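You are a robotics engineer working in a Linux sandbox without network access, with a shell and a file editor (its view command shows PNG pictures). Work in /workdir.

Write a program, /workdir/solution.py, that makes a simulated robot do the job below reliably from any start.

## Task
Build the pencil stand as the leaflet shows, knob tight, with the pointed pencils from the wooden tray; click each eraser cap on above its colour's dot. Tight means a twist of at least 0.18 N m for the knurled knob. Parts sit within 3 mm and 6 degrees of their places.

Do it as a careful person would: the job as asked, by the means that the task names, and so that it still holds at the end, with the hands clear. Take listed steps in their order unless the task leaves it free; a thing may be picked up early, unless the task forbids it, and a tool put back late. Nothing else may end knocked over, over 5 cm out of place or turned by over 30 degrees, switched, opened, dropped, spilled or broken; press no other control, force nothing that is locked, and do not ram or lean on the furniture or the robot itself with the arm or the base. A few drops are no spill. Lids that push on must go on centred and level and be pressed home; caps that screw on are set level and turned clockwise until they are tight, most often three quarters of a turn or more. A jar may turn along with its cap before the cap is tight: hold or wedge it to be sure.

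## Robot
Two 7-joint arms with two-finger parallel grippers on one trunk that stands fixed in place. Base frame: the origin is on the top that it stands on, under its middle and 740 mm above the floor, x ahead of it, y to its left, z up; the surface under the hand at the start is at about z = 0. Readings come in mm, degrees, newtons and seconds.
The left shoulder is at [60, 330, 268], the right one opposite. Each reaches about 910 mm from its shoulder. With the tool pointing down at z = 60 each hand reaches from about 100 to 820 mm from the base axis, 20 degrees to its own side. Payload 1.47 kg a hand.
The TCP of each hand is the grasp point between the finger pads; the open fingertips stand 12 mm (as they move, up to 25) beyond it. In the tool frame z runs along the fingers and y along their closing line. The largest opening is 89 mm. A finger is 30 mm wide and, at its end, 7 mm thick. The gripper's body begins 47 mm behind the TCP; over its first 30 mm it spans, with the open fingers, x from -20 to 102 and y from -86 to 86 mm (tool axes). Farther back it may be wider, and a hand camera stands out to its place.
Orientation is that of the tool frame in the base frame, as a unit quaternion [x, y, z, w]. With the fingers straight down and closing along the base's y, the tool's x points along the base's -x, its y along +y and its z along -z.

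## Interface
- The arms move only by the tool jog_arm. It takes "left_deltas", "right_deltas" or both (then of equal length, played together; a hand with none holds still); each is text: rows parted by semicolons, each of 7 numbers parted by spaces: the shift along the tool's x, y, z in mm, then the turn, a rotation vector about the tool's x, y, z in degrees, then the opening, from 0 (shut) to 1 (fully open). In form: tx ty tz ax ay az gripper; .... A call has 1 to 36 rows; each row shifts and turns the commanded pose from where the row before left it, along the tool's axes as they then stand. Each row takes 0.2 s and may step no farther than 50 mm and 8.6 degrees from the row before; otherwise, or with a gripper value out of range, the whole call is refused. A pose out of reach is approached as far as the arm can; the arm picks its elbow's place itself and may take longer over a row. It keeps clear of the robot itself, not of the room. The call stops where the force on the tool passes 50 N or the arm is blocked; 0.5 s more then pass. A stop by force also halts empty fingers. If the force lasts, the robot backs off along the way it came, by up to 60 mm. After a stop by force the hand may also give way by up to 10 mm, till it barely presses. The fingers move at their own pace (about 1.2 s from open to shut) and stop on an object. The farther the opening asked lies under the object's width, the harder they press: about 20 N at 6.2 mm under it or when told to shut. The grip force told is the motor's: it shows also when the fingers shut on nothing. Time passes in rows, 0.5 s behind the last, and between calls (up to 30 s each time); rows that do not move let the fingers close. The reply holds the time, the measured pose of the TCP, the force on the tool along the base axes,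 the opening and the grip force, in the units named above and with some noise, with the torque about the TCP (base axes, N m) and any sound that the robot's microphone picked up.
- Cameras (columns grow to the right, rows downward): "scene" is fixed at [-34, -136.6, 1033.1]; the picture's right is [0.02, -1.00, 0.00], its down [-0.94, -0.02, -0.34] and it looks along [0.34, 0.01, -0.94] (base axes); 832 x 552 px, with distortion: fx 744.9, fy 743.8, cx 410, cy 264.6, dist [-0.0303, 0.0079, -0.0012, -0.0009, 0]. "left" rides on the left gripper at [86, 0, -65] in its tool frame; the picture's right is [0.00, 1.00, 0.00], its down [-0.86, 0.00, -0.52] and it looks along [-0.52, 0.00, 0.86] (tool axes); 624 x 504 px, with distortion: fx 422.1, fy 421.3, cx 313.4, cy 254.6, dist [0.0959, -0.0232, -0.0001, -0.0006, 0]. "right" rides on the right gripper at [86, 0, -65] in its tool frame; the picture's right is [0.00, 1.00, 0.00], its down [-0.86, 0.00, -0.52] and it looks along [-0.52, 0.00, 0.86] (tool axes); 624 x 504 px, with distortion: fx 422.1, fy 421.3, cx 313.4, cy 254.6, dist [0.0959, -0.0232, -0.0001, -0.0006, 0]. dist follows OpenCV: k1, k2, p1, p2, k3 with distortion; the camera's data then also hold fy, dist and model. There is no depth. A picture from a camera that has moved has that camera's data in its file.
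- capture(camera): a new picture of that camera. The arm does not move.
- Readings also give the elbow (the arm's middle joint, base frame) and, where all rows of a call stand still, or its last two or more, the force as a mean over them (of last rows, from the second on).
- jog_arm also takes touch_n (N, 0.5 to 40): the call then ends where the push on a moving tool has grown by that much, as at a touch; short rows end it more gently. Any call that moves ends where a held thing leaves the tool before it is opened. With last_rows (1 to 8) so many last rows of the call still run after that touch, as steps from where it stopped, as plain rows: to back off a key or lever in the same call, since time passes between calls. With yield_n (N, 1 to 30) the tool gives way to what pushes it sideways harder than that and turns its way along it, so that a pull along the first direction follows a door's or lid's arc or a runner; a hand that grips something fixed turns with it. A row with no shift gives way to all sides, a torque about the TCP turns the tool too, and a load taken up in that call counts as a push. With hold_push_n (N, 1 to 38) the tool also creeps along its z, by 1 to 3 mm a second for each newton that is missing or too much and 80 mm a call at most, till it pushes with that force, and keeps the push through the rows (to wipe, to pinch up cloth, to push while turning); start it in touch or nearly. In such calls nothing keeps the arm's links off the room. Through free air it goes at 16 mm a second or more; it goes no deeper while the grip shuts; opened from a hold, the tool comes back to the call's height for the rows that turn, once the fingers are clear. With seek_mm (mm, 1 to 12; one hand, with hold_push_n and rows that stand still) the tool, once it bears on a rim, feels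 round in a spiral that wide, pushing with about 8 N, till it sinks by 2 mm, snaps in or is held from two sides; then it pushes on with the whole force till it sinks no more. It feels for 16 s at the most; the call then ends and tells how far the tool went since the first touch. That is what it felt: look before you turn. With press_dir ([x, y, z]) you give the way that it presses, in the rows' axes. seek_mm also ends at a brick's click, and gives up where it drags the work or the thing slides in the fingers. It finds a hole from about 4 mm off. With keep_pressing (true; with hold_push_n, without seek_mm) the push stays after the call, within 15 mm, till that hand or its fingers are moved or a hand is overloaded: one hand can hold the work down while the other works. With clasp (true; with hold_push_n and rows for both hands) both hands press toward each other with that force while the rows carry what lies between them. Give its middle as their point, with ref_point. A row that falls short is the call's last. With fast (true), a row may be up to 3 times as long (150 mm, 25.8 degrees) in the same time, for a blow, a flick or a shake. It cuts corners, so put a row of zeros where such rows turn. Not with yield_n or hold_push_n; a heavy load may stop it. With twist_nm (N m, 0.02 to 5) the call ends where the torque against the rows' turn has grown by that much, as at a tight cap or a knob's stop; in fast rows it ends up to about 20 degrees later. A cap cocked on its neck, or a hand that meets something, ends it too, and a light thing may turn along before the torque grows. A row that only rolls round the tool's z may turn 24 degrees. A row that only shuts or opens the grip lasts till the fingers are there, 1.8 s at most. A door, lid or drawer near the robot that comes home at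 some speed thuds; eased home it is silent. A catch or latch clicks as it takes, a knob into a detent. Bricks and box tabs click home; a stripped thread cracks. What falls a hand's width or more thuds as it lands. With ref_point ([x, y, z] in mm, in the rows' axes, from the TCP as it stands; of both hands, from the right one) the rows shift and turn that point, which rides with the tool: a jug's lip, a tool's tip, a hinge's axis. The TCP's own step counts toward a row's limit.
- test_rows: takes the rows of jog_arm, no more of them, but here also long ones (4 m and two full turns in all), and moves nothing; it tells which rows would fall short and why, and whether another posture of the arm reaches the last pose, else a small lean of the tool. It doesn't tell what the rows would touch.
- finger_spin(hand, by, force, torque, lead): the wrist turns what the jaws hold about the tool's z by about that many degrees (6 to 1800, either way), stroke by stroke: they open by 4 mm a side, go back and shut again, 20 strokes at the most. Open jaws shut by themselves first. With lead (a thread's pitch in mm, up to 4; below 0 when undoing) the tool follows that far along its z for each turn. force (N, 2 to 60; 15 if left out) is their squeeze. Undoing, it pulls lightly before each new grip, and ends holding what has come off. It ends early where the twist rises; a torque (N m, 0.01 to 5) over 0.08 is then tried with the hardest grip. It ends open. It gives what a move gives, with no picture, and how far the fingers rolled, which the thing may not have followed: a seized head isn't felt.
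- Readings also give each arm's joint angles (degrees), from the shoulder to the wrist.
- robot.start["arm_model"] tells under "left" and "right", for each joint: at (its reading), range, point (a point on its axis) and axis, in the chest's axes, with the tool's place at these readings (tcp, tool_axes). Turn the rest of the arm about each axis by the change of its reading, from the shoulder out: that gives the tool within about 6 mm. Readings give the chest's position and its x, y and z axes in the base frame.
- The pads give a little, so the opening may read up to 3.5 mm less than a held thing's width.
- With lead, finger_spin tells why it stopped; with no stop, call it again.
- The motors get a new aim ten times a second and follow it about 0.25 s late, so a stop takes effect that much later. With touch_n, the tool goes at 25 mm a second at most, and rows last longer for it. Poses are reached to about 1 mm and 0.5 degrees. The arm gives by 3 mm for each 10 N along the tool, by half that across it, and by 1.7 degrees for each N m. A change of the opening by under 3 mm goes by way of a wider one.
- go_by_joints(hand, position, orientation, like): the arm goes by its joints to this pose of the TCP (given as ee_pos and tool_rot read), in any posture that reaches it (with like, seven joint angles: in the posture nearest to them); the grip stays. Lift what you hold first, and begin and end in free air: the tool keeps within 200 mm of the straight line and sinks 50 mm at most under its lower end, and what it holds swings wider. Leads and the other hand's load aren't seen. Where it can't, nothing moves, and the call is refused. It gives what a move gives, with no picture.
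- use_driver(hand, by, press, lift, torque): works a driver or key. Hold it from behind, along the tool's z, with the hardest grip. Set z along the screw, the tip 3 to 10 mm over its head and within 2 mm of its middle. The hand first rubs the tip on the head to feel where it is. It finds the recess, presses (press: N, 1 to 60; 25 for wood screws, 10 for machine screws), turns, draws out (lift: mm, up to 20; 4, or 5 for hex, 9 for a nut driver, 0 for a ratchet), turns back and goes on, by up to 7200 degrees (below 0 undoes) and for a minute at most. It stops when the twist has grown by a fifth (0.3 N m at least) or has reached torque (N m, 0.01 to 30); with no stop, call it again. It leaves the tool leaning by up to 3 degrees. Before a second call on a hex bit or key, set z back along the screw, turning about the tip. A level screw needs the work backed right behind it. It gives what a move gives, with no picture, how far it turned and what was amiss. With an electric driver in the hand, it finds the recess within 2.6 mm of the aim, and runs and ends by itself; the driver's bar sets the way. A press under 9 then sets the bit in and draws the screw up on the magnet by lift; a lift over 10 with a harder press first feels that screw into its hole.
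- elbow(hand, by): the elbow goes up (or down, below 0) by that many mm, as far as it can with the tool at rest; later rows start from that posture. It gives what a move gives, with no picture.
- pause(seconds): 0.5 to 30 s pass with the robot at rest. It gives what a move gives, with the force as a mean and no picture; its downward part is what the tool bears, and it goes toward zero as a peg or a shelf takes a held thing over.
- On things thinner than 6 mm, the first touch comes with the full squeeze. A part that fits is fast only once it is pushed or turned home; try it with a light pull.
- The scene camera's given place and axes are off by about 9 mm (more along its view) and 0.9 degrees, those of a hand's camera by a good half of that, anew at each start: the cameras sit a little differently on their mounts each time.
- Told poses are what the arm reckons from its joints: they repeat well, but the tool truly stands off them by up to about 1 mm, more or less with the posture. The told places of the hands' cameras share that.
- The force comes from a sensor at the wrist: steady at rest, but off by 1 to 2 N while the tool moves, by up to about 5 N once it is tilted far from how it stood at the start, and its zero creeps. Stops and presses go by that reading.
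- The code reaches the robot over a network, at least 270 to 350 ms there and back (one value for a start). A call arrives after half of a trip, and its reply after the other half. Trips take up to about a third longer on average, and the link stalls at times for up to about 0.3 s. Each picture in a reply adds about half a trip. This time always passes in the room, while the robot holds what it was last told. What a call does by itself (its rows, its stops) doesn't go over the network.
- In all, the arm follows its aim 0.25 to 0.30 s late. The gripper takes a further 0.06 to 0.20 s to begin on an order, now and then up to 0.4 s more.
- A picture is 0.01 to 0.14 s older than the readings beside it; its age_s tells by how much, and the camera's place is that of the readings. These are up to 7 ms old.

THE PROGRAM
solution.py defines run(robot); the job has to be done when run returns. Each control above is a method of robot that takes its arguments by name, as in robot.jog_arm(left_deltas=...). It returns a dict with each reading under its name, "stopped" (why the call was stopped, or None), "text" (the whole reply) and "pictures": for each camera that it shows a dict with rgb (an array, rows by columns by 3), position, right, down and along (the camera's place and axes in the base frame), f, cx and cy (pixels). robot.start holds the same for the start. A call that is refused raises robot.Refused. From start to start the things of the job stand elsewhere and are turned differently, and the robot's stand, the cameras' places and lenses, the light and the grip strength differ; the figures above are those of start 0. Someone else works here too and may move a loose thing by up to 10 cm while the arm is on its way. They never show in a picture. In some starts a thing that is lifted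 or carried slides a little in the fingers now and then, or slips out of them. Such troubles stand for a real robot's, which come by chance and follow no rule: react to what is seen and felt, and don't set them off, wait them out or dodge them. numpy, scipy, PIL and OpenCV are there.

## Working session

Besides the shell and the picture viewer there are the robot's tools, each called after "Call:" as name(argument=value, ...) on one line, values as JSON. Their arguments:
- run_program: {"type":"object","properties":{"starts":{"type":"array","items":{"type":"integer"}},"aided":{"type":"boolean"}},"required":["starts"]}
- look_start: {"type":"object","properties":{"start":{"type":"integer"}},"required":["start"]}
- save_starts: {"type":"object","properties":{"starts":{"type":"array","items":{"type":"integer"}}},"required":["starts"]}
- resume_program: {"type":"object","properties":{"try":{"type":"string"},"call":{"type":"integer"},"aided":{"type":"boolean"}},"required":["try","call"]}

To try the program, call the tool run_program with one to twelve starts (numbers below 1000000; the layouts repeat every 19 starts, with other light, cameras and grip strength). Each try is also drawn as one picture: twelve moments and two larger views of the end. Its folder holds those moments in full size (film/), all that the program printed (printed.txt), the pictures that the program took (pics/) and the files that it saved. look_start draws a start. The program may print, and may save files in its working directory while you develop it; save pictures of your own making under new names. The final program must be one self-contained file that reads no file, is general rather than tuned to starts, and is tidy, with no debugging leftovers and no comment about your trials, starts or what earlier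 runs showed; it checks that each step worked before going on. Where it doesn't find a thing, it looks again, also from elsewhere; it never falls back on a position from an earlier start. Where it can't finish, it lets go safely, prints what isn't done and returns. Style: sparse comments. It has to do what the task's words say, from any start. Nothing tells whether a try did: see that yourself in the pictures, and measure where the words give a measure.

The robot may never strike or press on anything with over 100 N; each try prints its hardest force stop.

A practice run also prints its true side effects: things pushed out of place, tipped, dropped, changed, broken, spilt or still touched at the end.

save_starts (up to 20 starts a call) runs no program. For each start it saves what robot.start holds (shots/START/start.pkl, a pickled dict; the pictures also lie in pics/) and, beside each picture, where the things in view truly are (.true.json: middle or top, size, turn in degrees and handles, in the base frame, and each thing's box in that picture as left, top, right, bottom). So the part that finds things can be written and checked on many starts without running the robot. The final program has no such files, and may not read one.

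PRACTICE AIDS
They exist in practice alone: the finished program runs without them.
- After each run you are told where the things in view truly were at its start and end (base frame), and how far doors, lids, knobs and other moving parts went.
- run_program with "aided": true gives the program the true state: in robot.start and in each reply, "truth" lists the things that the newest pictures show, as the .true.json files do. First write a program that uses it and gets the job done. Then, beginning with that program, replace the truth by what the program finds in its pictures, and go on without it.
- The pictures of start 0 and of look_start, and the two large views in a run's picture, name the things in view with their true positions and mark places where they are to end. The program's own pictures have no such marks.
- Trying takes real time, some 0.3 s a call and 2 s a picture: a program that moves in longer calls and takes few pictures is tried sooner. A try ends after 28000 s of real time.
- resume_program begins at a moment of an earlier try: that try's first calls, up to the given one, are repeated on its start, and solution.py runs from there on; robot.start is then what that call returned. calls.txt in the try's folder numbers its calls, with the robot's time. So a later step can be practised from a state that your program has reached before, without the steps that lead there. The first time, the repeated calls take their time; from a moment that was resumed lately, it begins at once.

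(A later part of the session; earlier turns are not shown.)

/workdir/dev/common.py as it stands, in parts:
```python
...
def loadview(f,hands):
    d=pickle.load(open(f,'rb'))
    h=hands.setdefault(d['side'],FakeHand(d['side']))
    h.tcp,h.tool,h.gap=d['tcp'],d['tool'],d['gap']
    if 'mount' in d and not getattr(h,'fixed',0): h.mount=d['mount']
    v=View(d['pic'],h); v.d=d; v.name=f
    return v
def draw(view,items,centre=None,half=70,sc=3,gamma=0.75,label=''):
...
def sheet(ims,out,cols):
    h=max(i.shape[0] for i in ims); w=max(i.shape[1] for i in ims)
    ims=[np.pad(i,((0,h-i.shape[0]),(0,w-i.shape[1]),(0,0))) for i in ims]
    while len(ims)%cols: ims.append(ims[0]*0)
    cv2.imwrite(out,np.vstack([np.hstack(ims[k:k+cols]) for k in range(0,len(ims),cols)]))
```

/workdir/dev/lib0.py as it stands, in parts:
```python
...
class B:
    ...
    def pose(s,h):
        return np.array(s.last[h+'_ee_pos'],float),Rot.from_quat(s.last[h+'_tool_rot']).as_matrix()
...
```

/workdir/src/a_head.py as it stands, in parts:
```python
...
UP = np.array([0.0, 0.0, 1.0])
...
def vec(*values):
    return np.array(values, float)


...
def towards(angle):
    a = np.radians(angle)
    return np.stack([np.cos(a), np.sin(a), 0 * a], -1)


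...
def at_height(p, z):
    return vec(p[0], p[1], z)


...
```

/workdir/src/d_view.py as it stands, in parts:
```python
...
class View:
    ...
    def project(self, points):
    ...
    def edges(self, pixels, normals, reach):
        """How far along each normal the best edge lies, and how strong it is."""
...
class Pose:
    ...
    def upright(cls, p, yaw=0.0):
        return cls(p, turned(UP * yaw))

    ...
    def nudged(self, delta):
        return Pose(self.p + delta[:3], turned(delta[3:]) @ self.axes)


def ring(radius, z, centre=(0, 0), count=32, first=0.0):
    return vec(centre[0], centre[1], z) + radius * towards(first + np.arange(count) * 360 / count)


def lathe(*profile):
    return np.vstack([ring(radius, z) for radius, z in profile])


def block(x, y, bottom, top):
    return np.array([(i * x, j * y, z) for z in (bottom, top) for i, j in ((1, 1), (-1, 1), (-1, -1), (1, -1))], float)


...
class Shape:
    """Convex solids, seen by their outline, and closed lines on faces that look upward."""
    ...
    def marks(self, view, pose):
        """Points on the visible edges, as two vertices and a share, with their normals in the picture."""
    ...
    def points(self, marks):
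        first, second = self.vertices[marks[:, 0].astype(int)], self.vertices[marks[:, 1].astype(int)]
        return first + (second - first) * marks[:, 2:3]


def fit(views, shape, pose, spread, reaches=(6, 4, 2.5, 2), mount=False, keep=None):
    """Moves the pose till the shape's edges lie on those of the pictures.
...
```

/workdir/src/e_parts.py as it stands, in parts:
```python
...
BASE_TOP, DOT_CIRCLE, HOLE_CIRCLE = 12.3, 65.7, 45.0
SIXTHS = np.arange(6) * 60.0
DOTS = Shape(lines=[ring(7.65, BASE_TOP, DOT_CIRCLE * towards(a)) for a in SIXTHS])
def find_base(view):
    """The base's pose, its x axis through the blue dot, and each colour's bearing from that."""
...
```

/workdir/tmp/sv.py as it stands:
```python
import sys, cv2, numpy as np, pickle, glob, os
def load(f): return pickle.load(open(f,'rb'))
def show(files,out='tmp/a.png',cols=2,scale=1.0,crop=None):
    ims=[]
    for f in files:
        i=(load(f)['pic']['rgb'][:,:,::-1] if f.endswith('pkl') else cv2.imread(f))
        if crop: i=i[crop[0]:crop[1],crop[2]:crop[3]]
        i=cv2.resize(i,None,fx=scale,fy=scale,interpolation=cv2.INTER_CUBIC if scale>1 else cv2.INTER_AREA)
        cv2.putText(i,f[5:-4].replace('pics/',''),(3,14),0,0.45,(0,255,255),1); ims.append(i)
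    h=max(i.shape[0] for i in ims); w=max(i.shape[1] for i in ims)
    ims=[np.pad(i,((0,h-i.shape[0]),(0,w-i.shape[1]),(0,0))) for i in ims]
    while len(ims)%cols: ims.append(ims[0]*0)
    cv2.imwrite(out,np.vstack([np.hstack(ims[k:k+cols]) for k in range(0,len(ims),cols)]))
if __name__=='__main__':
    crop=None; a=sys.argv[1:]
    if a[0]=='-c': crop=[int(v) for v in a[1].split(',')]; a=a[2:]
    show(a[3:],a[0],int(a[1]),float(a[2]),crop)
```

```bash
cd /workdir && ls runs/006_start0 runs/006_start0/* | head -120; cat runs/006_start0/printed.txt
```

```text
runs/006_start0/calls.txt
runs/006_start0/film.png
runs/006_start0/printed.txt
runs/006_start0/solution.py
runs/006_start0/truth.pkl
runs/006_start0/v_001_sv.pkl
runs/006_start0/v_002_sv.pkl
runs/006_start0/v_003_sv.pkl
runs/006_start0/v_004_sv.pkl
runs/006_start0/v_005_sv.pkl
runs/006_start0/v_006_sv.pkl
runs/006_start0/v_007_sv.pkl
runs/006_start0/v_008_sv.pkl
runs/006_start0/v_009_cal.pkl
runs/006_start0/v_010_cal.pkl
runs/006_start0/v_011_cal.pkl
runs/006_start0/v_012_cal.pkl
runs/006_start0/v_013_cal.pkl
runs/006_start0/v_014_cal.pkl
runs/006_start0/v_015_cal.pkl
runs/006_start0/v_016_cal.pkl
runs/006_start0/v_017_cal.pkl
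runs/006_start0/v_018_cal.pkl
runs/006_start0/v_019_socket-disc.pkl
runs/006_start0/v_020_socket-disc.pkl
runs/006_start0/v_021_socket-disc.pkl
runs/006_start0/v_022_socket-disc.pkl
runs/006_start0/v_023_brass-spacer.pkl
runs/006_start0/v_024_brass-spacer.pkl
runs/006_start0/v_025_brass-spacer.pkl
runs/006_start0/v_026_brass-spacer.pkl
runs/006_start0/v_027_guide-disc.pkl
runs/006_start0/v_028_guide-disc.pkl
runs/006_start0/v_029_guide-disc.pkl
runs/006_start0/v_030_guide-disc.pkl
runs/006_start0/v_031_top-collar.pkl
runs/006_start0/v_032_top-collar.pkl
runs/006_start0/v_033_top-collar.pkl
runs/006_start0/v_034_top-collar.pkl
runs/006_start0/v_035_knurled-knob.pkl
runs/006_start0/v_036_knurled-knob.pkl
runs/006_start0/v_037_knurled-knob.pkl
runs/006_start0/v_038_knurled-knob.pkl
runs/006_start0/v_039_small-sign.pkl
runs/006_start0/v_040_small-sign.pkl
runs/006_start0/v_041_small-sign.pkl
runs/006_start0/v_042_small-sign.pkl
runs/006_start0/v_043_red.pkl
runs/006_start0/v_044_red.pkl
runs/006_start0/v_045_red.pkl
runs/006_start0/v_046_red.pkl
runs/006_start0/v_047_orange.pkl
runs/006_start0/v_048_orange.pkl
runs/006_start0/v_049_orange.pkl
runs/006_start0/v_050_orange.pkl
runs/006_start0/v_051_green.pkl
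runs/006_start0/v_052_green.pkl
runs/006_start0/v_053_green.pkl
runs/006_start0/v_054_green.pkl
runs/006_start0/v_055_blue.pkl
runs/006_start0/v_056_blue.pkl
runs/006_start0/v_057_blue.pkl
runs/006_start0/v_058_blue.pkl
runs/006_start0/v_059_purple.pkl
runs/006_start0/v_060_purple.pkl
runs/006_start0/v_061_purple.pkl
runs/006_start0/v_062_purple.pkl
runs/006_start0/v_063_pink.pkl
runs/006_start0/v_064_pink.pkl
runs/006_start0/v_065_pink.pkl
runs/006_start0/v_066_pink.pkl
runs/006_start0/v_067_tray.pkl
runs/006_start0/v_068_tray.pkl
runs/006_start0/v_069_tray.pkl
runs/006_start0/v_070_tray.pkl

runs/006_start0:
calls.txt
film
film.png
pics
printed.txt
solution.py
truth.pkl
v_001_sv.pkl
v_002_sv.pkl
v_003_sv.pkl
v_004_sv.pkl
v_005_sv.pkl
v_006_sv.pkl
v_007_sv.pkl
v_008_sv.pkl
v_009_cal.pkl
v_010_cal.pkl
v_011_cal.pkl
v_012_cal.pkl
v_013_cal.pkl
v_014_cal.pkl
v_015_cal.pkl
v_016_cal.pkl
v_017_cal.pkl
v_018_cal.pkl
v_019_socket-disc.pkl
v_020_socket-disc.pkl
v_021_socket-disc.pkl
v_022_socket-disc.pkl
v_023_brass-spacer.pkl
v_024_brass-spacer.pkl
v_025_brass-spacer.pkl
v_026_brass-spacer.pkl
v_027_guide-disc.pkl
v_028_guide-disc.pkl
v_029_guide-disc.pkl
v_030_guide-disc.pkl
v_031_top-collar.pkl
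v_032_top-collar.pkl
v_033_top-collar.pkl
v_034_top-collar.pkl
v_035_knurled-knob.pkl
v_036_knurled-knob.pkl
base [324.36 -96.04   3.74] 1
8 71
leaflet [ 703.85 -123.39   80.14]
left [ 0.31  1.17  2.86  0.56 -0.06  0.09] [320.88 -94.97   1.77] 89.98 0.9112903225806451
right [ 1.24 -4.57  7.1   0.67  0.12  0.9 ] [323.69 -95.53   1.15] 89.94 0.0875
```

View /workdir/start0/pics/000_scene.png

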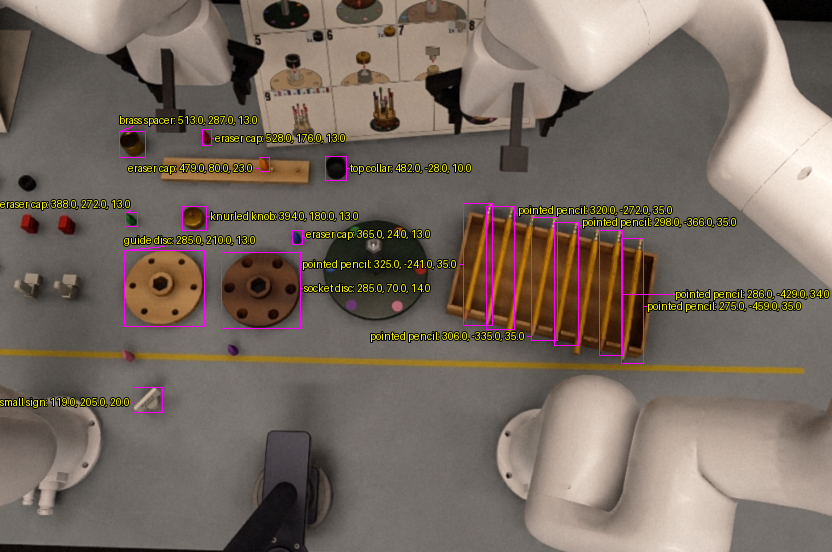

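```bash
cd /workdir && python3 tmp/sv.py tmp/a.png 4 0.62 runs/006_start0/v_0{09,10,11,12,13,14,15,16,17,18}_*.pkl runs/006_start0/v_06[78]*.pkl
```

```text
(no output)
```

View /workdir/tmp/a.png

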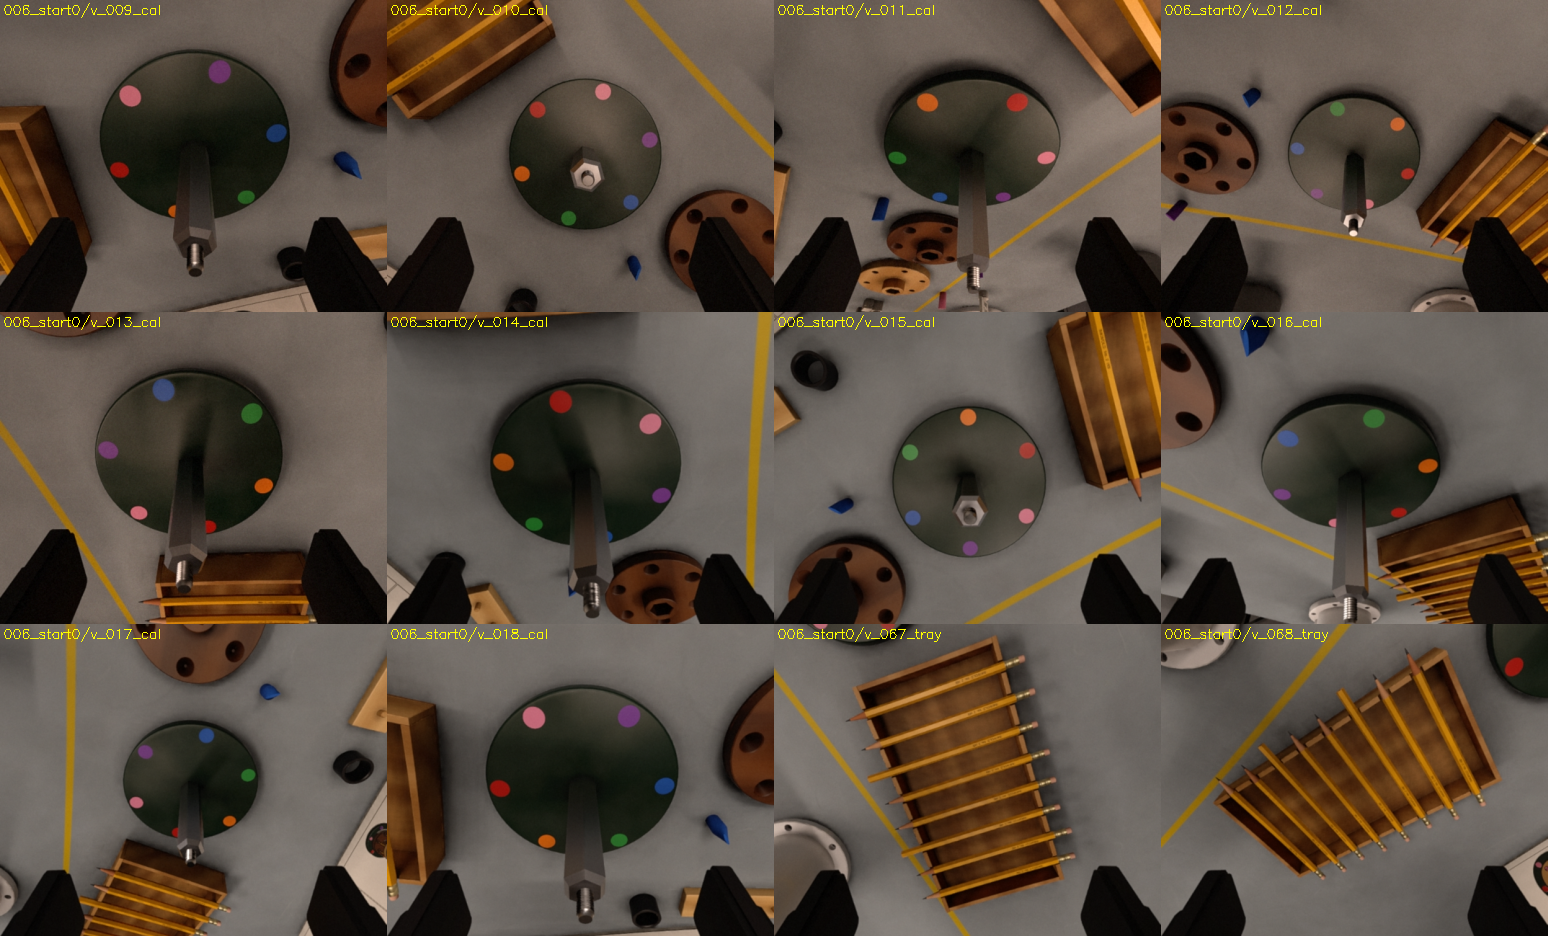

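```bash
cd /workdir && cat > tmp/cal.py <<'E'
exec(open('/workdir/dev/common.py').read())
run=sys.argv[1]
hands={}
vs=[loadview(f,hands) for f in sorted(glob.glob(run+'/v_*_cal.pkl'))]
T=pickle.load(open(run+'/truth.pkl','rb'))
for side,h in hands.items():
    views=[v for v in vs if v.hand is h]; h.mount=np.zeros(6)
    seen=[]
    for v in views:
        f=find_base(v)
        print(side,f and (f[0].p,f[0].yaw))
        if f: seen.append((v,v.project(f[0](DOT_CIRCLE*towards(SIXTHS)+BASE_TOP*UP)))); b0=f[0]
    def res(x):
        h.mount=x[:6]; b=b0.nudged(np.r_[x[6:8],-b0.p[2],0,0,x[8]])
        return np.r_[np.concatenate([(v.project(b(DOT_CIRCLE*towards(SIXTHS)+BASE_TOP*UP))-px).ravel() for v,px in seen]),x[:6]/vec(6,6,8,1,1,1)]
    r=least_squares(res,np.zeros(9)); print(r.x,np.std(r.fun))
    x=r.x; b=b0.nudged(np.r_[x[6:8],-b0.p[2],0,0,x[8]]); m0=x[:6].copy()
    for zs in (0,5):
        h.mount=m0.copy()
        bb,s=fit(views,DOTS,b,(10,10,zs,0,0,3),(6,4,2,2),mount=True)
        print(' fit',zs,h.mount,bb.p,bb.yaw,s)
        for v in views:
            pp,s=fit([v],DOTS,bb,(10,10,10,0,0,3),(3,2,2)); print('     ',pp.p-bb.p,round(pp.yaw-bb.yaw,2),round(s,2))
E
python3 tmp/cal.py runs/006_start0
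```

```text
left (array([319.93, -94.88,   4.84]), np.float64(90.08630889015733))
left (array([321.67, -94.3 ,   5.14]), np.float64(90.09294228114845))
left (array([321.82, -96.24,   4.83]), np.float64(90.08969703791588))
left None
left (array([321.07, -94.33,   4.85]), np.float64(90.06994022839005))
[-0.39 -2.17  4.6  -0.06  0.13 -0.15 -0.3  -0.58  0.19] 0.30886024676518825
 fit 0 [-0.33 -0.28  4.45  0.4   0.08 -0.07] [320.73 -95.11   0.  ] 90.17359635752118 0.6346153846153846
      [ 0.   -0.01  0.02] -0.01 0.93
      [-0.17 -0.24  0.33] -0.01 1.0
      [0.02 0.72 0.09] 0.02 0.99
      [0.16 0.   0.34] 0.0 0.92
      [ 0.06 -0.03 -0.1 ] 0.01 0.95
 fit 5 [ 0.32  1.25  2.79  0.57 -0.06  0.09] [320.89 -94.97   1.85] 89.98134365971156 0.9112903225806451
      [-0.15  0.    0.  ] -0.01 0.93
      [0.04 0.01 0.19] 0.01 1.0
      [-0.02  0.17 -0.08] -0.01 0.98
      [ 0.15 -0.01  0.06] -0.01 0.91
      [ 0.05 -0.17 -0.15] 0.01 0.96
right None
right None
right (array([318.82, -98.56,  11.93]), np.float64(90.73071744169593))
right (array([ 321.71, -102.87,   11.83]), np.float64(90.75200114531403))
right (array([325.85, -97.24,  11.29]), np.float64(90.79784947729708))
[-0.54 -8.44  6.5   0.46  0.2  -0.19 -5.1   0.19  0.23] 0.3932942212217535
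 fit 0 [-0.9  -7.64  6.46  0.7   0.32  0.5 ] [320.69 -96.84   0.  ] 90.37207691062389 0.9166666666666666
      [-0.1   0.05 -0.01] 0.03 0.92
      [0.14 0.1  0.4 ] 0.0 1.0
      [-0.19 -0.24 -0.36] -0.03 0.94
      [ 0.17 -0.04 -0.05] -0.02 0.94
      [-0.05 -0.08  0.07] 0.01 1.0
 fit 5 [-0.9  -7.6   6.42  0.7   0.32  0.5 ] [320.69 -96.84   0.03] 90.36964605277575 0.9166666666666666
      [-0.1   0.05 -0.01] 0.03 0.92
      [0.13 0.1  0.4 ] 0.0 1.0
      [-0.18 -0.23 -0.36] -0.03 0.94
      [ 0.17 -0.04 -0.05] -0.02 0.94
      [-0.05 -0.08  0.07] 0.01 1.0
```

```bash
cd /workdir && python3 tmp/sv.py -c 100,410,160,470 tmp/a.png 4 1.25 runs/006_start0/v_0{19,20,21,22,27,28,29,30}_*.pkl && python3 tmp/sv.py -c 185,325,243,383 tmp/b.png 8 1.5 runs/006_start0/v_0{23,24,25,26,31,32,33,34,35,36,37,38,39,40,41,42,43,44,45,46,47,48,49,50,51,52,53,54,55,56,57,58,59,60,61,62,63,64,65,66}_*.pkl
```

```text
(no output)
```

View /workdir/tmp/a.png

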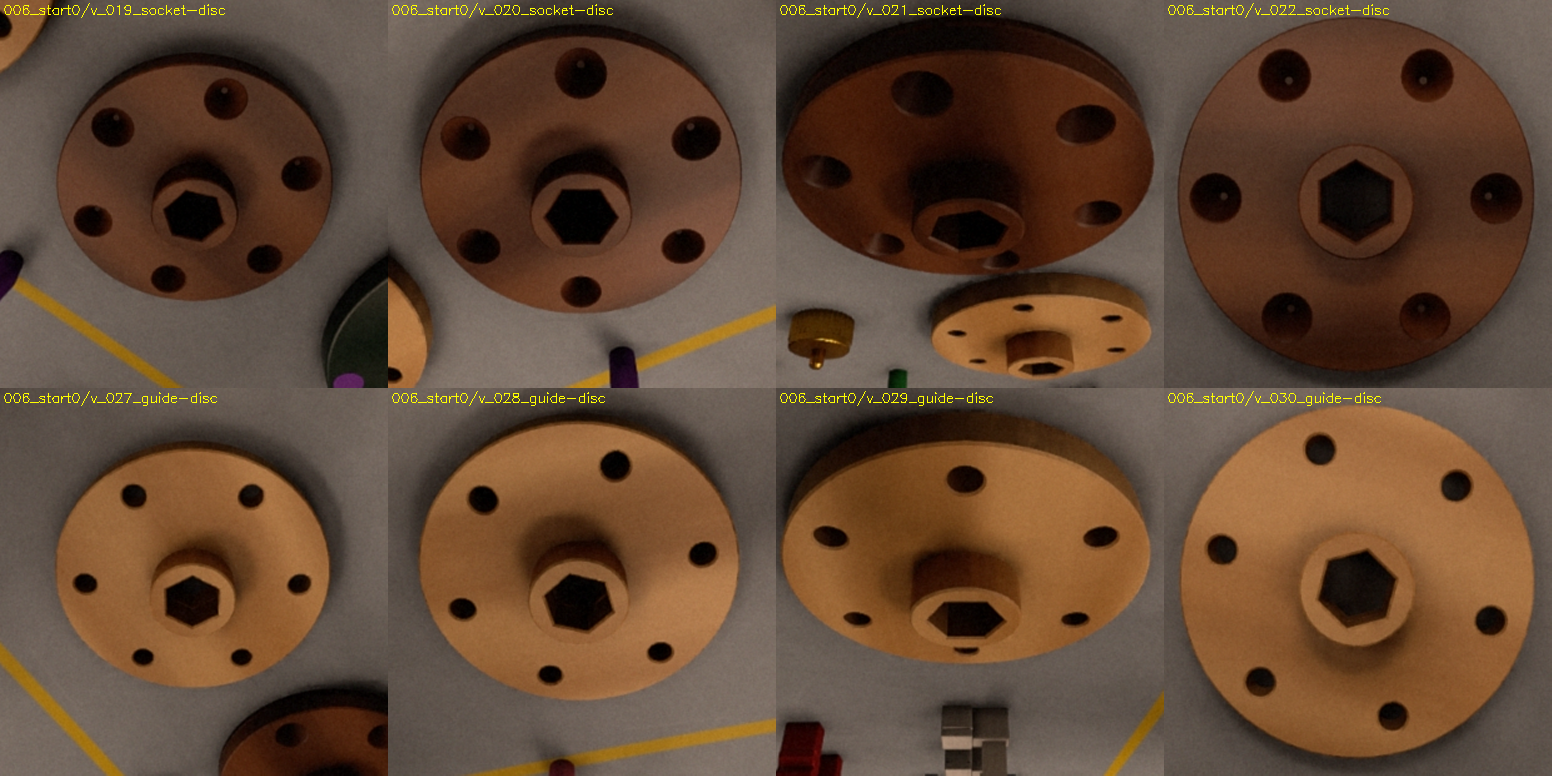

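View /workdir/tmp/b.png

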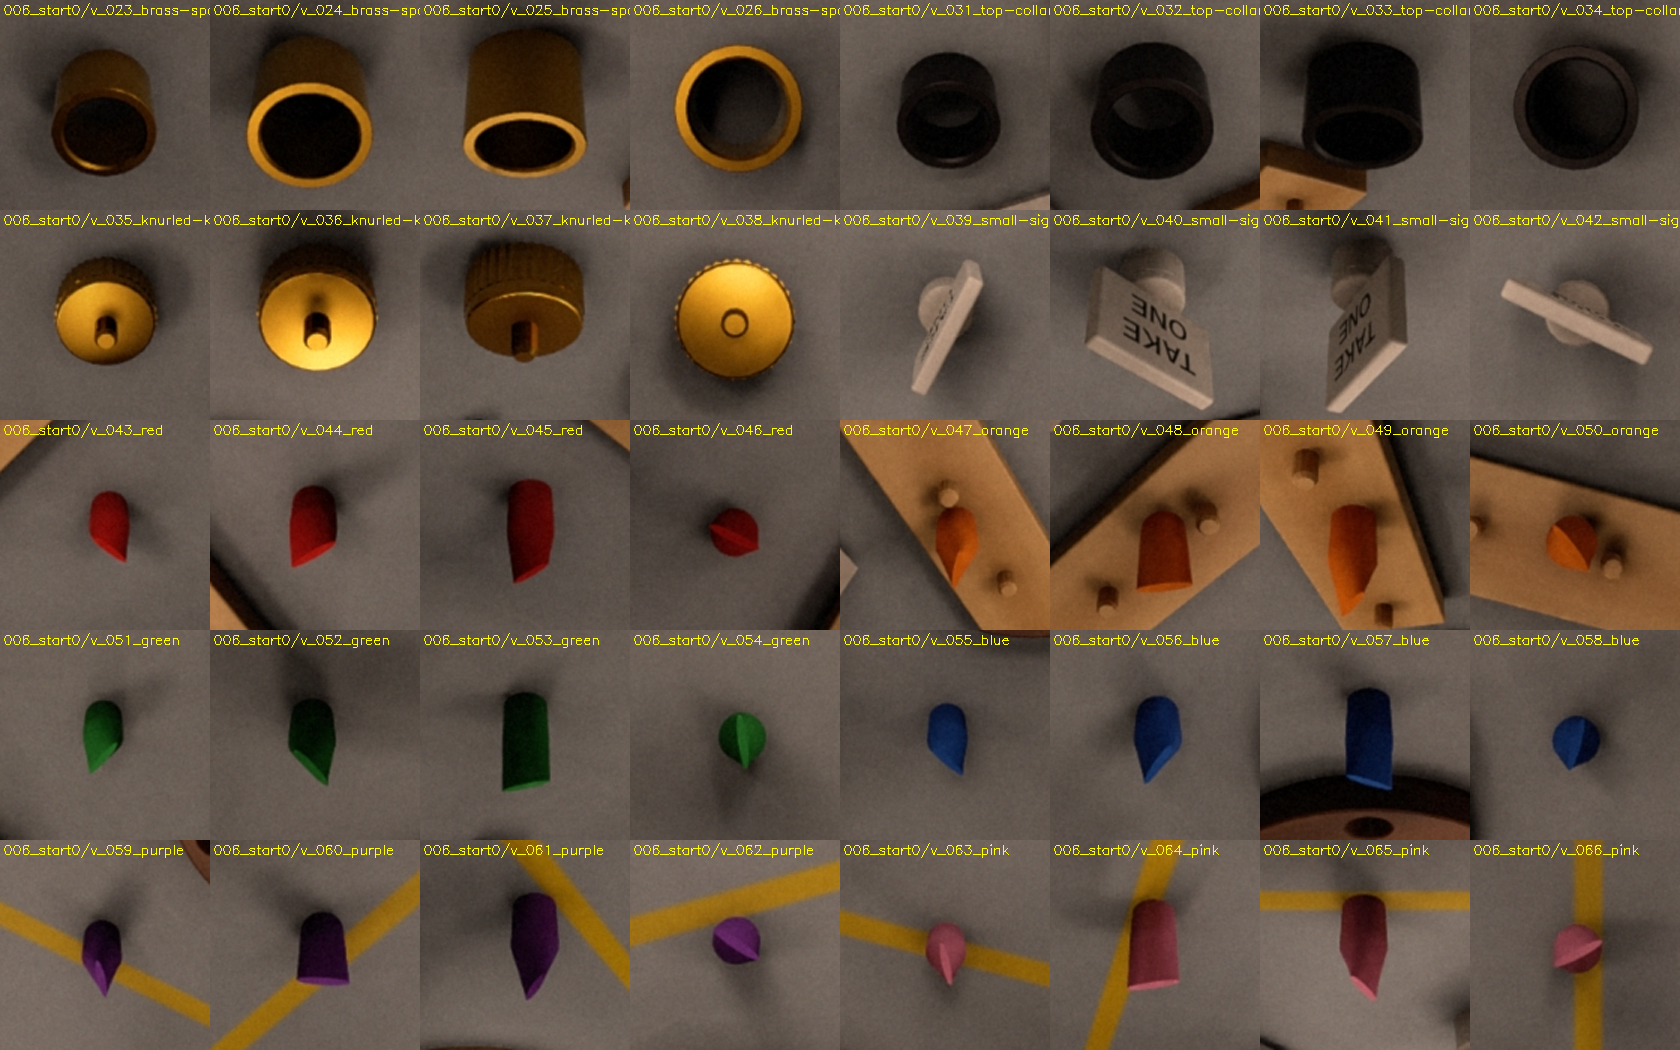

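```bash
cd /workdir && cat > dev/geom.py <<'E'
exec(open('/workdir/dev/common.py').read())
def pfit(views,make,params,pose,spread,reaches=(6,4,2.5,2,2),pspread=1.5):
    names=list(params); p0=np.array([params[n] for n in names],float)
    free=np.flatnonzero(spread); sp=np.r_[np.array(spread,float)[free],np.full(len(p0),pspread)]
    x=np.zeros(len(sp))
    def model(x): return make(**dict(zip(names,p0+x[len(free):]))),pose.nudged(np.bincount(free,x[:len(free)],6))
    for reach in reaches:
        sh,now=model(x); seen=[]
        for v in views:
            m=sh.marks(v,now); px=v.project(now(sh.points(m))); off,st=v.edges(px,m[:,3:],reach); g=st>7
            seen.append((v,m[g],(px+m[:,3:]*off[:,None])[g],len(m)))
        def miss(x):
            sh,now=model(x); return [((v.project(now(sh.points(m)))-px)*m[:,3:]).sum(1) for v,m,px,_ in seen]
        def res(x):
            r=np.concatenate(miss(x)); return np.r_[np.sign(r)*np.sqrt(np.log1p((r/(0.22*reach))**2)),x/sp]
        x=least_squares(res,x,max_nfev=25).x
    sh,now=model(x)
    print({n:round(float(v),2) for n,v in zip(names,p0+x[len(free):])},now.p,round(now.yaw,2),[round(float((np.abs(r)<1).sum()/s[-1]),2) for r,s in zip(miss(x),seen)])
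    return sh,now
E
cat > tmp/g1.py <<'E'
exec(open('/workdir/dev/geom.py').read())
run='runs/006_start0'; hands={}
def V(tag): return [loadview(f,hands) for f in sorted(glob.glob(run+'/v_*_%s.pkl'%tag))]
cal=V('cal')
for h in hands.values(): h.fixed=1
hands['left'].mount=vec(0.32,1.25,2.79,0.57,-0.06,0.09); hands['right'].mount=vec(-0.9,-7.6,6.42,0.7,0.32,0.5)
T=pickle.load(open(run+'/truth.pkl','rb')); th=dict(T['things'])
for t in T['truth']: print(t['name'],t['centre'],t.get('size'),t.get('turn_deg',t.get('turn')))
ims=[]
def show(vs,sh,p,c,half,sc): ims.extend(draw(v,[(sh,p)],p(vec(0,0,c)),half,sc) for v in vs[:4])
def base(R,top,dc,dr,af,pz,sr,sz,ch): return Shape([lathe((R,0),(R,top-0.5)),np.vstack([ring(af/1.732,z,count=6,first=30) for z in (top,pz-ch)]+[ring((af-2*ch)/1.732,pz,count=6,first=30)]),lathe((sr,pz),(sr,sz))],[ring(dr,top,dc*towards(a)) for a in SIXTHS]+[ring((af-2*ch)/1.732,pz,count=6,first=30)])
for side,b in (('left',Pose.upright((320.89,-94.97,1.),90)),('right',Pose.upright((320.69,-96.84,0),90.37))):
    vs=[v for v in cal if v.hand.side==side]
    sh,p=pfit(vs,base,dict(R=75,top=12.3,dc=65.7,dr=7.65,af=20,pz=105,sr=4,sz=117,ch=2),b,(3,3,3,0,0,1))
    show([vs[0],vs[2],vs[4],vs[1]],sh,p,60,170,1.15)
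def disc(R,top,hr,hz,af,hc,r): return Shape([lathe((R,0),(R,top)),lathe((hr,top),(hr,hz))],[ring(r,top,hc*towards(a)) for a in SIXTHS]+[ring(af/1.732,hz,count=6,first=30)])
for n,par in (('socket-disc',dict(R=55.5,top=14,hr=17,hz=28,af=21,hc=45,r=8)),('guide-disc',dict(R=55.5,top=12,hr=17,hz=26,af=21,hc=45,r=4.6))):
    vs=V(n); best=max((fit(vs[-1:],disc(**par),Pose.upright(at_height(th[n],1),y),(3,3,0,0,0,5)) for y in range(0,60,6)),key=lambda r:r[1])
    sh,p=pfit(vs,disc,par,best[0],(3,3,3,0,0,3)); show(vs,sh,p,13,170,1.15)
sheet(ims,'tmp/a.png',4)
E
python3 tmp/g1.py
```

```text
socket disc [285.0, 70.0, 14.0] [111.0, 112.0, 28.0] None
brass spacer [513.0, 287.0, 13.0] [31.0, 29.0, 26.0] None
guide disc [285.0, 210.0, 13.0] [111.0, 112.0, 26.0] None
top collar [482.0, -28.0, 10.0] [31.0, 29.0, 20.0] None
pointed pencil [325.0, -241.0, 35.0] [7.0, 8.0, 190.0] None
pointed pencil [320.0, -272.0, 35.0] [7.0, 8.0, 190.0] None
pointed pencil [306.0, -335.0, 35.0] [7.0, 8.0, 190.0] None
pointed pencil [298.0, -366.0, 35.0] [7.0, 8.0, 190.0] None
pointed pencil [286.0, -429.0, 34.0] [7.0, 8.0, 190.0] None
pointed pencil [275.0, -459.0, 35.0] [7.0, 8.0, 190.0] None
knurled knob [394.0, 180.0, 13.0] [32.0, 31.0, 25.0] None
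small sign [119.0, 205.0, 20.0] [38.0, 18.0, 39.0] None
eraser cap [528.0, 176.0, 13.0] [13.0, 13.0, 26.0] None
eraser cap [479.0, 80.0, 23.0] [13.0, 13.0, 26.0] None
eraser cap [388.0, 272.0, 13.0] [13.0, 13.0, 26.0] None
eraser cap [365.0, 24.0, 13.0] [13.0, 13.0, 26.0] None
{'R': 76.04, 'top': 13.28, 'dc': 65.73, 'dr': 7.63, 'af': 20.12, 'pz': 105.48, 'sr': 3.82, 'sz': 117.3, 'ch': 1.01} [320.88 -94.98   0.73] 89.99 [0.81, 0.88, 0.86, 0.8, 0.82]
{'R': 76.02, 'top': 13.22, 'dc': 65.7, 'dr': 7.66, 'af': 20.04, 'pz': 106.36, 'sr': 3.81, 'sz': 116.73, 'ch': 0.19} [320.69 -96.84  -0.95] 90.37 [0.78, 0.93, 0.87, 0.88, 0.9]
{'R': 56.29, 'top': 13.42, 'hr': 17.0, 'hz': 27.52, 'af': 21.42, 'hc': 44.23, 'r': 8.03} [285.67  69.98   0.36] 29.91 [0.96, 0.97, 0.75, 0.92]
{'R': 56.24, 'top': 11.58, 'hr': 17.0, 'hz': 25.65, 'af': 20.8, 'hc': 44.25, 'r': 4.75} [285.46 210.13  -0.34] 29.95 [0.95, 0.9, 0.89, 0.99]
```

View /workdir/tmp/a.png

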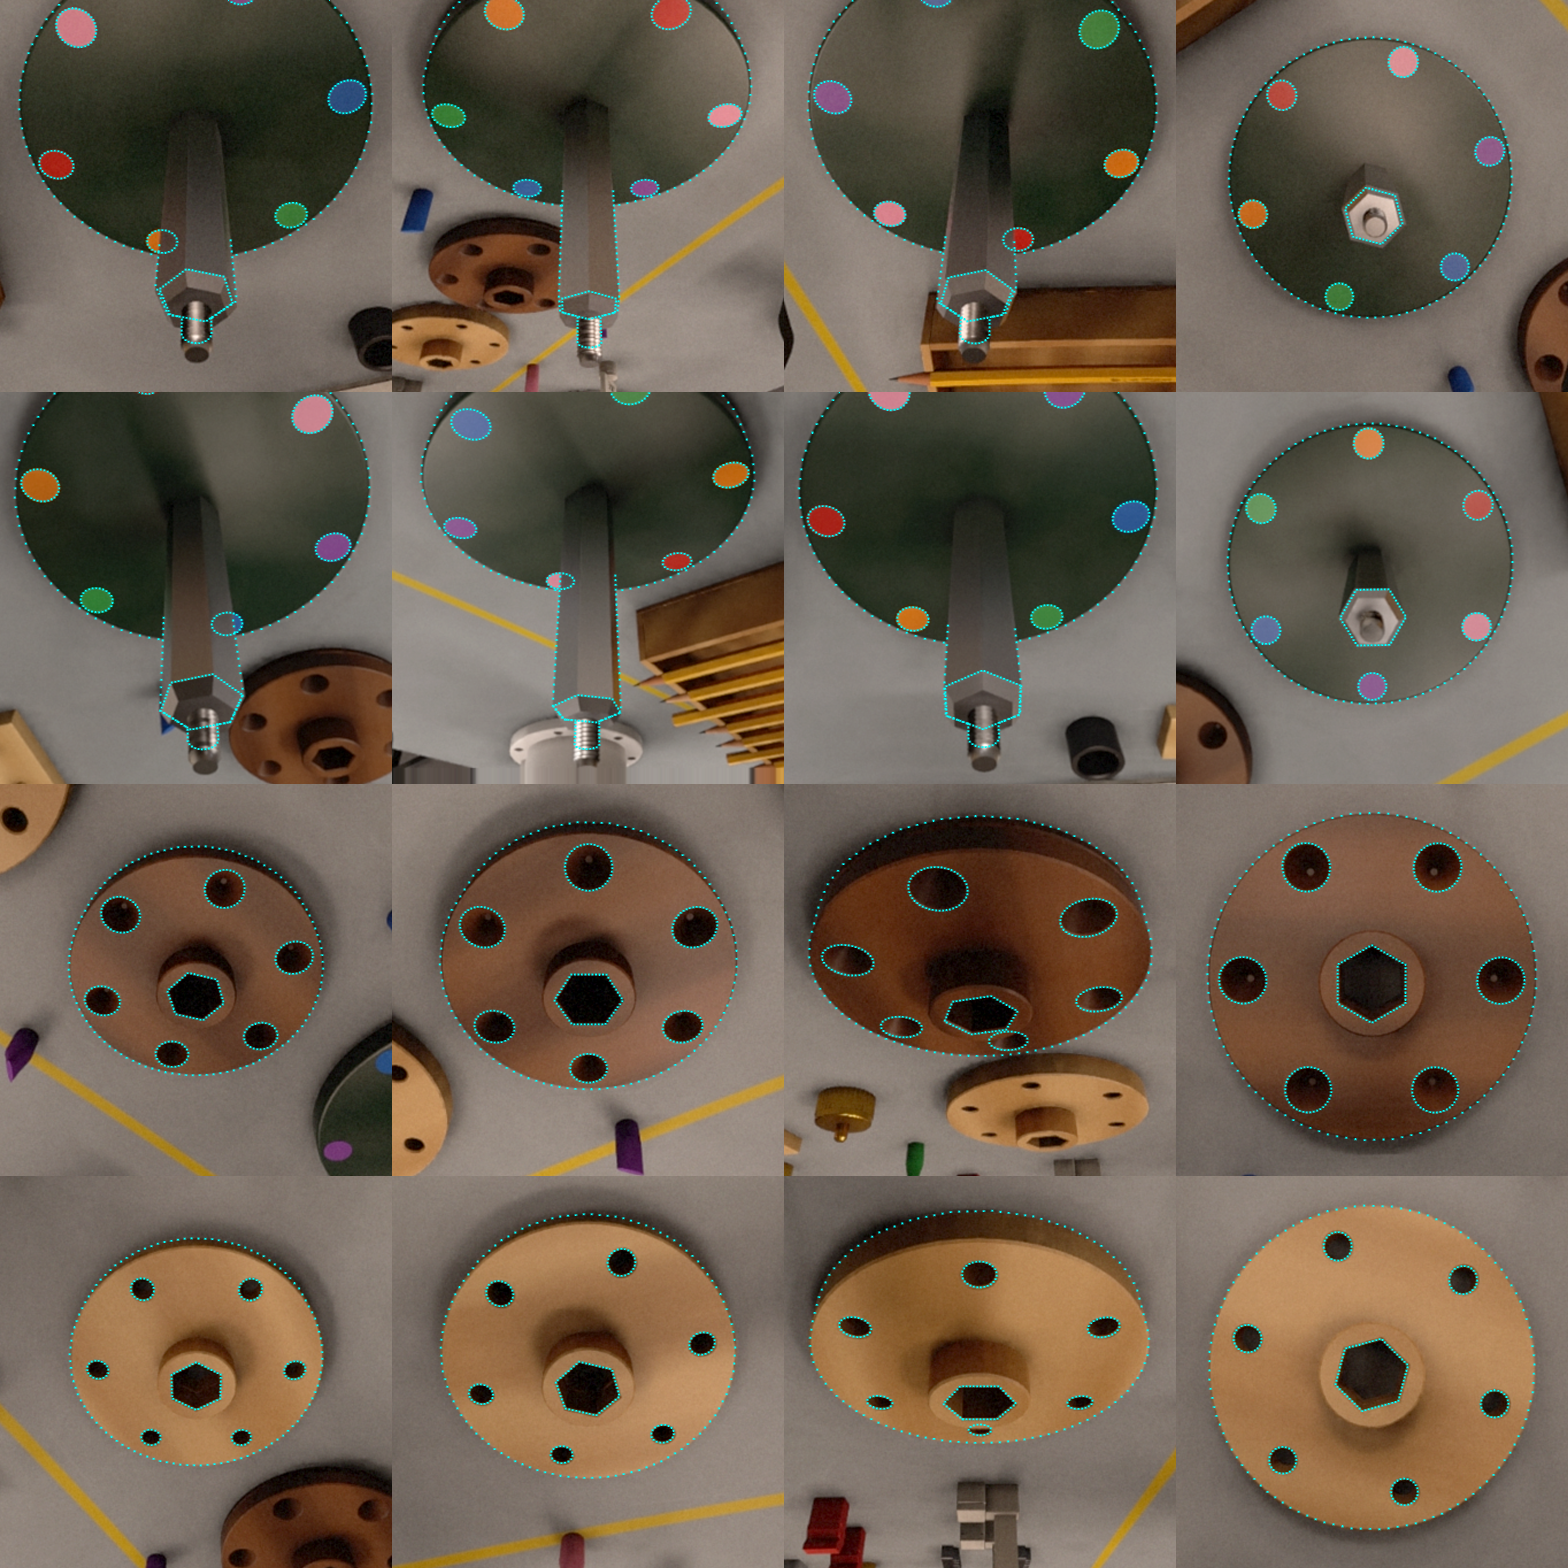

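```bash
cd /workdir && cat > tmp/g2.py <<'E'
exec(open('/workdir/tmp/g1.py').read().split("for t in T['truth']")[0])
ims=[]
def show(vs,sh,p,c,half,sc): ims.extend(draw(v,[(sh,p)],p(vec(0,0,c)),half,sc) for v in vs[:4])
def post(af,p0,pz,sr,sz,af2): return Shape([np.vstack([ring(af/1.732,z,count=6,first=30) for z in (70,p0)]+[ring(af2/1.732,pz,count=6,first=30)]),lathe((sr,pz),(sr,sz))],[ring(af2/1.732,pz,count=6,first=30),ring(sr-.5,sz+.3)])
for side,b in (('left',Pose.upright((320.89,-94.97,0.),90)),('right',Pose.upright((320.69,-96.84,-1.7),90.37))):
    vs=[v for v in cal if v.hand.side==side]
    sh,p=pfit(vs,post,dict(af=20,p0=107,pz=111,sr=4,sz=124,af2=15),b,(3,3,0,0,0,1),(8,6,4,2,2),3)
    show([vs[0],vs[2],vs[4],vs[1]],sh,p,112,55,1.9)
def tube(R,h,r): return Shape([lathe((R,0),(R,h))],[ring(r,h)])
for n,par in (('brass-spacer',dict(R=15.5,h=26,r=12)),('top-collar',dict(R=15.5,h=20,r=12))):
    vs=V(n); sh,p=pfit(vs,tube,par,Pose(at_height(th[n],0)),(3,3,1,0,0,0)); show(vs,sh,p,13,55,1.9)
def knob(R,h,r,top): return Shape([lathe((R,0),(R,h)),lathe((r,h),(r,top))],[ring(r,top),ring(R-.7,h)])
n='knurled-knob'; vs=V(n); sh,p=pfit(vs,knob,dict(R=16,h=15,r=3,top=25),Pose(at_height(th[n],0)),(3,3,1,0,0,0)); show(vs,sh,p,13,55,1.9)
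def sign(R,h,w,t,b,top): return Shape([lathe((R,0),(R,h)),block(w,t,b,top)])
n='small-sign'; vs=V(n); par=dict(R=9,h=13,w=19,t=2,b=14,top=39)
best=max((fit(vs,sign(**par),Pose.upright(at_height(th[n],0),y),(3,3,0,0,0,8)) for y in range(0,180,12)),key=lambda r:r[1])
sh,p=pfit(vs,sign,par,best[0],(3,3,1,0,0,3)); show(vs,sh,p,19,55,1.9)
def cap(r0,r1,h,w,t,top): return Shape([np.vstack([lathe((r0,0),(r1,h)),ring(1,0)*vec(w,t,0)+top*UP])])
for n in ('red','green','blue','pink'):
    vs=V(n); par=dict(r0=6,r1=6.5,h=13,w=6.5,t=1.2,top=26)
    best=max((fit(vs,cap(**par),Pose.upright(at_height(th[n],0),y),(4,4,0,0,0,20),(10,6,4,2)) for y in range(0,180,30)),key=lambda r:r[1])
    sh,p=pfit(vs,cap,par,best[0],(3,3,1,0,0,10)); show(vs,sh,p,13,42,2.5)
sheet(ims,'tmp/a.png',8)
E
python3 tmp/g2.py
```

```text
{'af': 20.15, 'p0': 107.2, 'pz': 111.19, 'sr': 3.43, 'sz': 123.88, 'af2': 15.45} [320.86 -94.93   0.  ] 90.65 [0.78, 0.8, 0.73, 0.76, 0.74]
{'af': 20.09, 'p0': 107.56, 'pz': 111.19, 'sr': 3.7, 'sz': 123.77, 'af2': 15.37} [320.68 -96.8   -1.7 ] 90.4 [0.66, 0.41, 0.77, 0.73, 0.81]
{'R': 15.31, 'h': 26.29, 'r': 12.7} [513.98 287.63  -0.23] 0.0 [0.91, 0.96, 0.97, 0.99]
{'R': 15.35, 'h': 20.14, 'r': 12.87} [483.31 -27.94  -0.27] 0.0 [0.82, 0.76, 0.84, 0.84]
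{'R': 15.36, 'h': 16.34, 'r': 2.45, 'top': 25.86} [394.58 179.67  -0.93] 0.0 [0.76, 0.74, 0.64, 0.73]
{'R': 8.93, 'h': 12.48, 'w': 18.75, 't': 2.21, 'b': 13.5, 'top': 38.85} [119.66 205.45  -0.48] 139.21 [0.93, 0.83, 0.89, 0.77]
{'r0': 5.94, 'r1': 6.29, 'h': 13.47, 'w': 6.42, 't': 1.38, 'top': 25.87} [528.91 176.13   0.02] -176.13 [1.0, 1.0, 1.0, 0.97]
{'r0': 6.06, 'r1': 6.22, 'h': 14.05, 'w': 6.37, 't': 1.29, 'top': 25.66} [388.57 272.24   0.06] -144.09 [1.0, 1.0, 0.98, 0.71]
{'r0': 5.93, 'r1': 6.32, 'h': 13.86, 'w': 6.38, 't': 1.03, 'top': 26.37} [366.06  23.75  -0.19] 29.97 [1.0, 1.0, 0.98, 1.0]
{'r0': 5.92, 'r1': 6.35, 'h': 13.48, 'w': 6.31, 't': 1.03, 'top': 26.44} [182.39 246.13  -0.26] 26.02 [0.86, 0.98, 1.0, 0.94]
```

View /workdir/tmp/a.png

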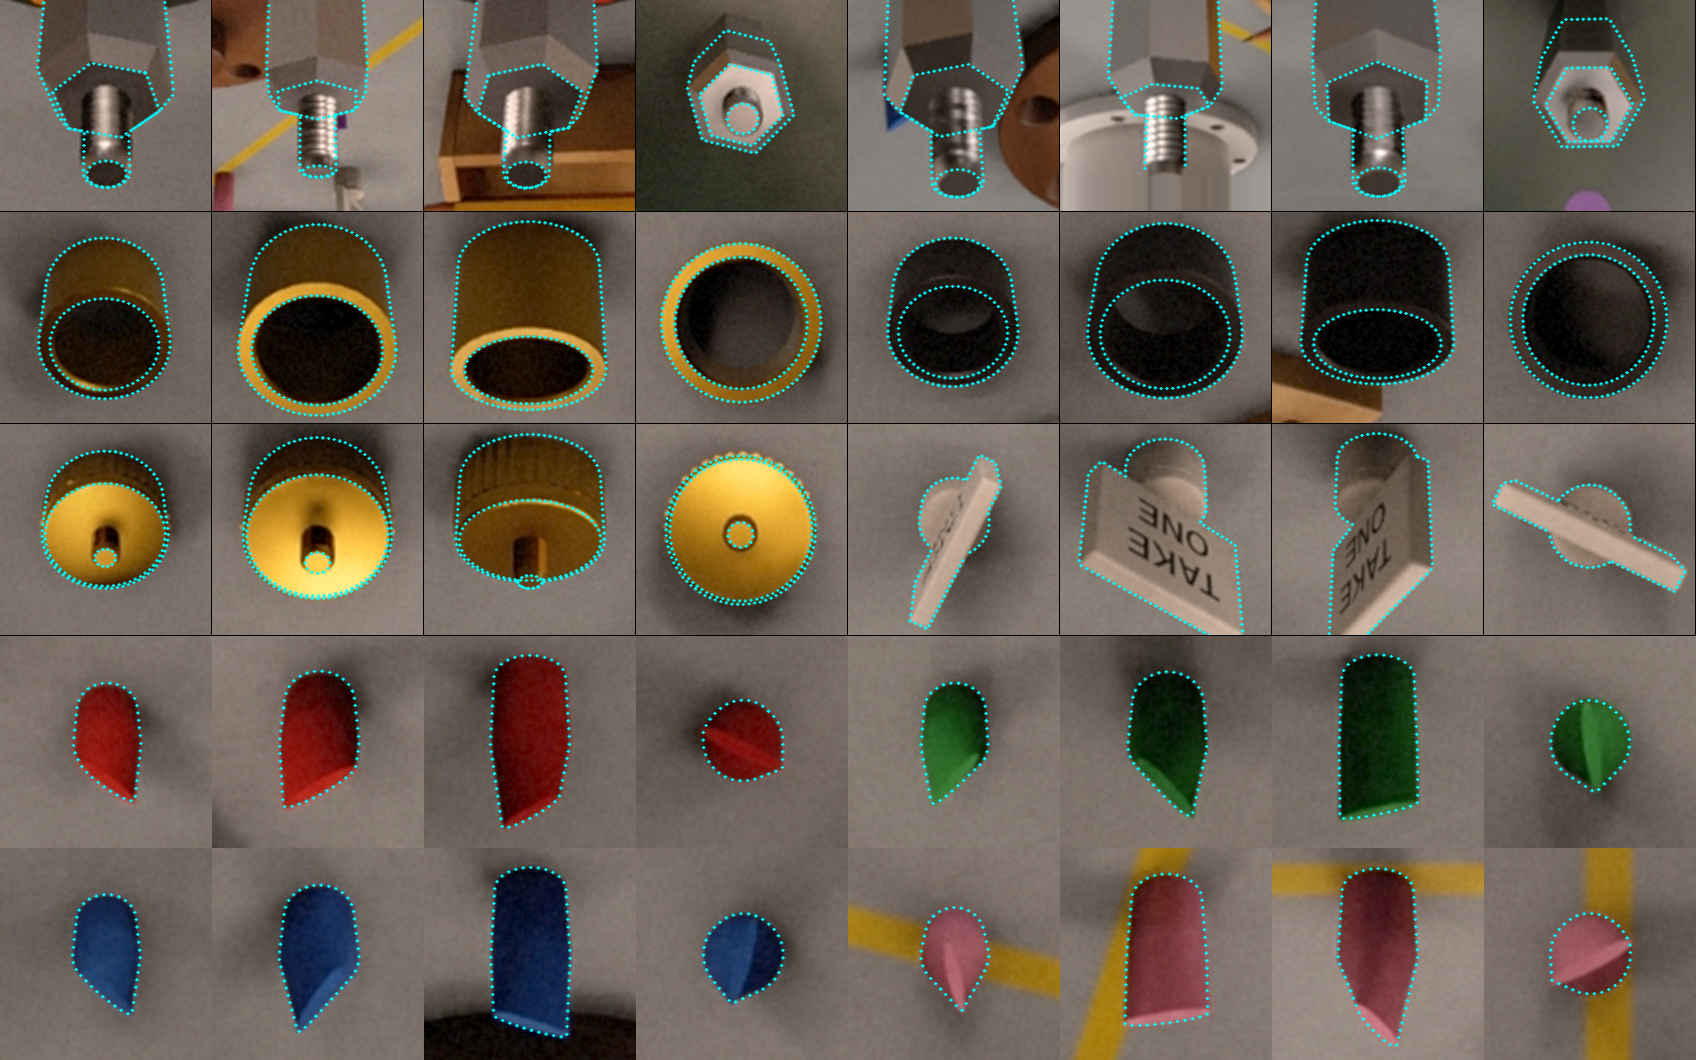

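```bash
cd /workdir && python3 tmp/sv.py tmp/a.png 2 1.35 runs/006_start0/v_0{67,68,69,70}_*.pkl
```

```text
(no output)
```

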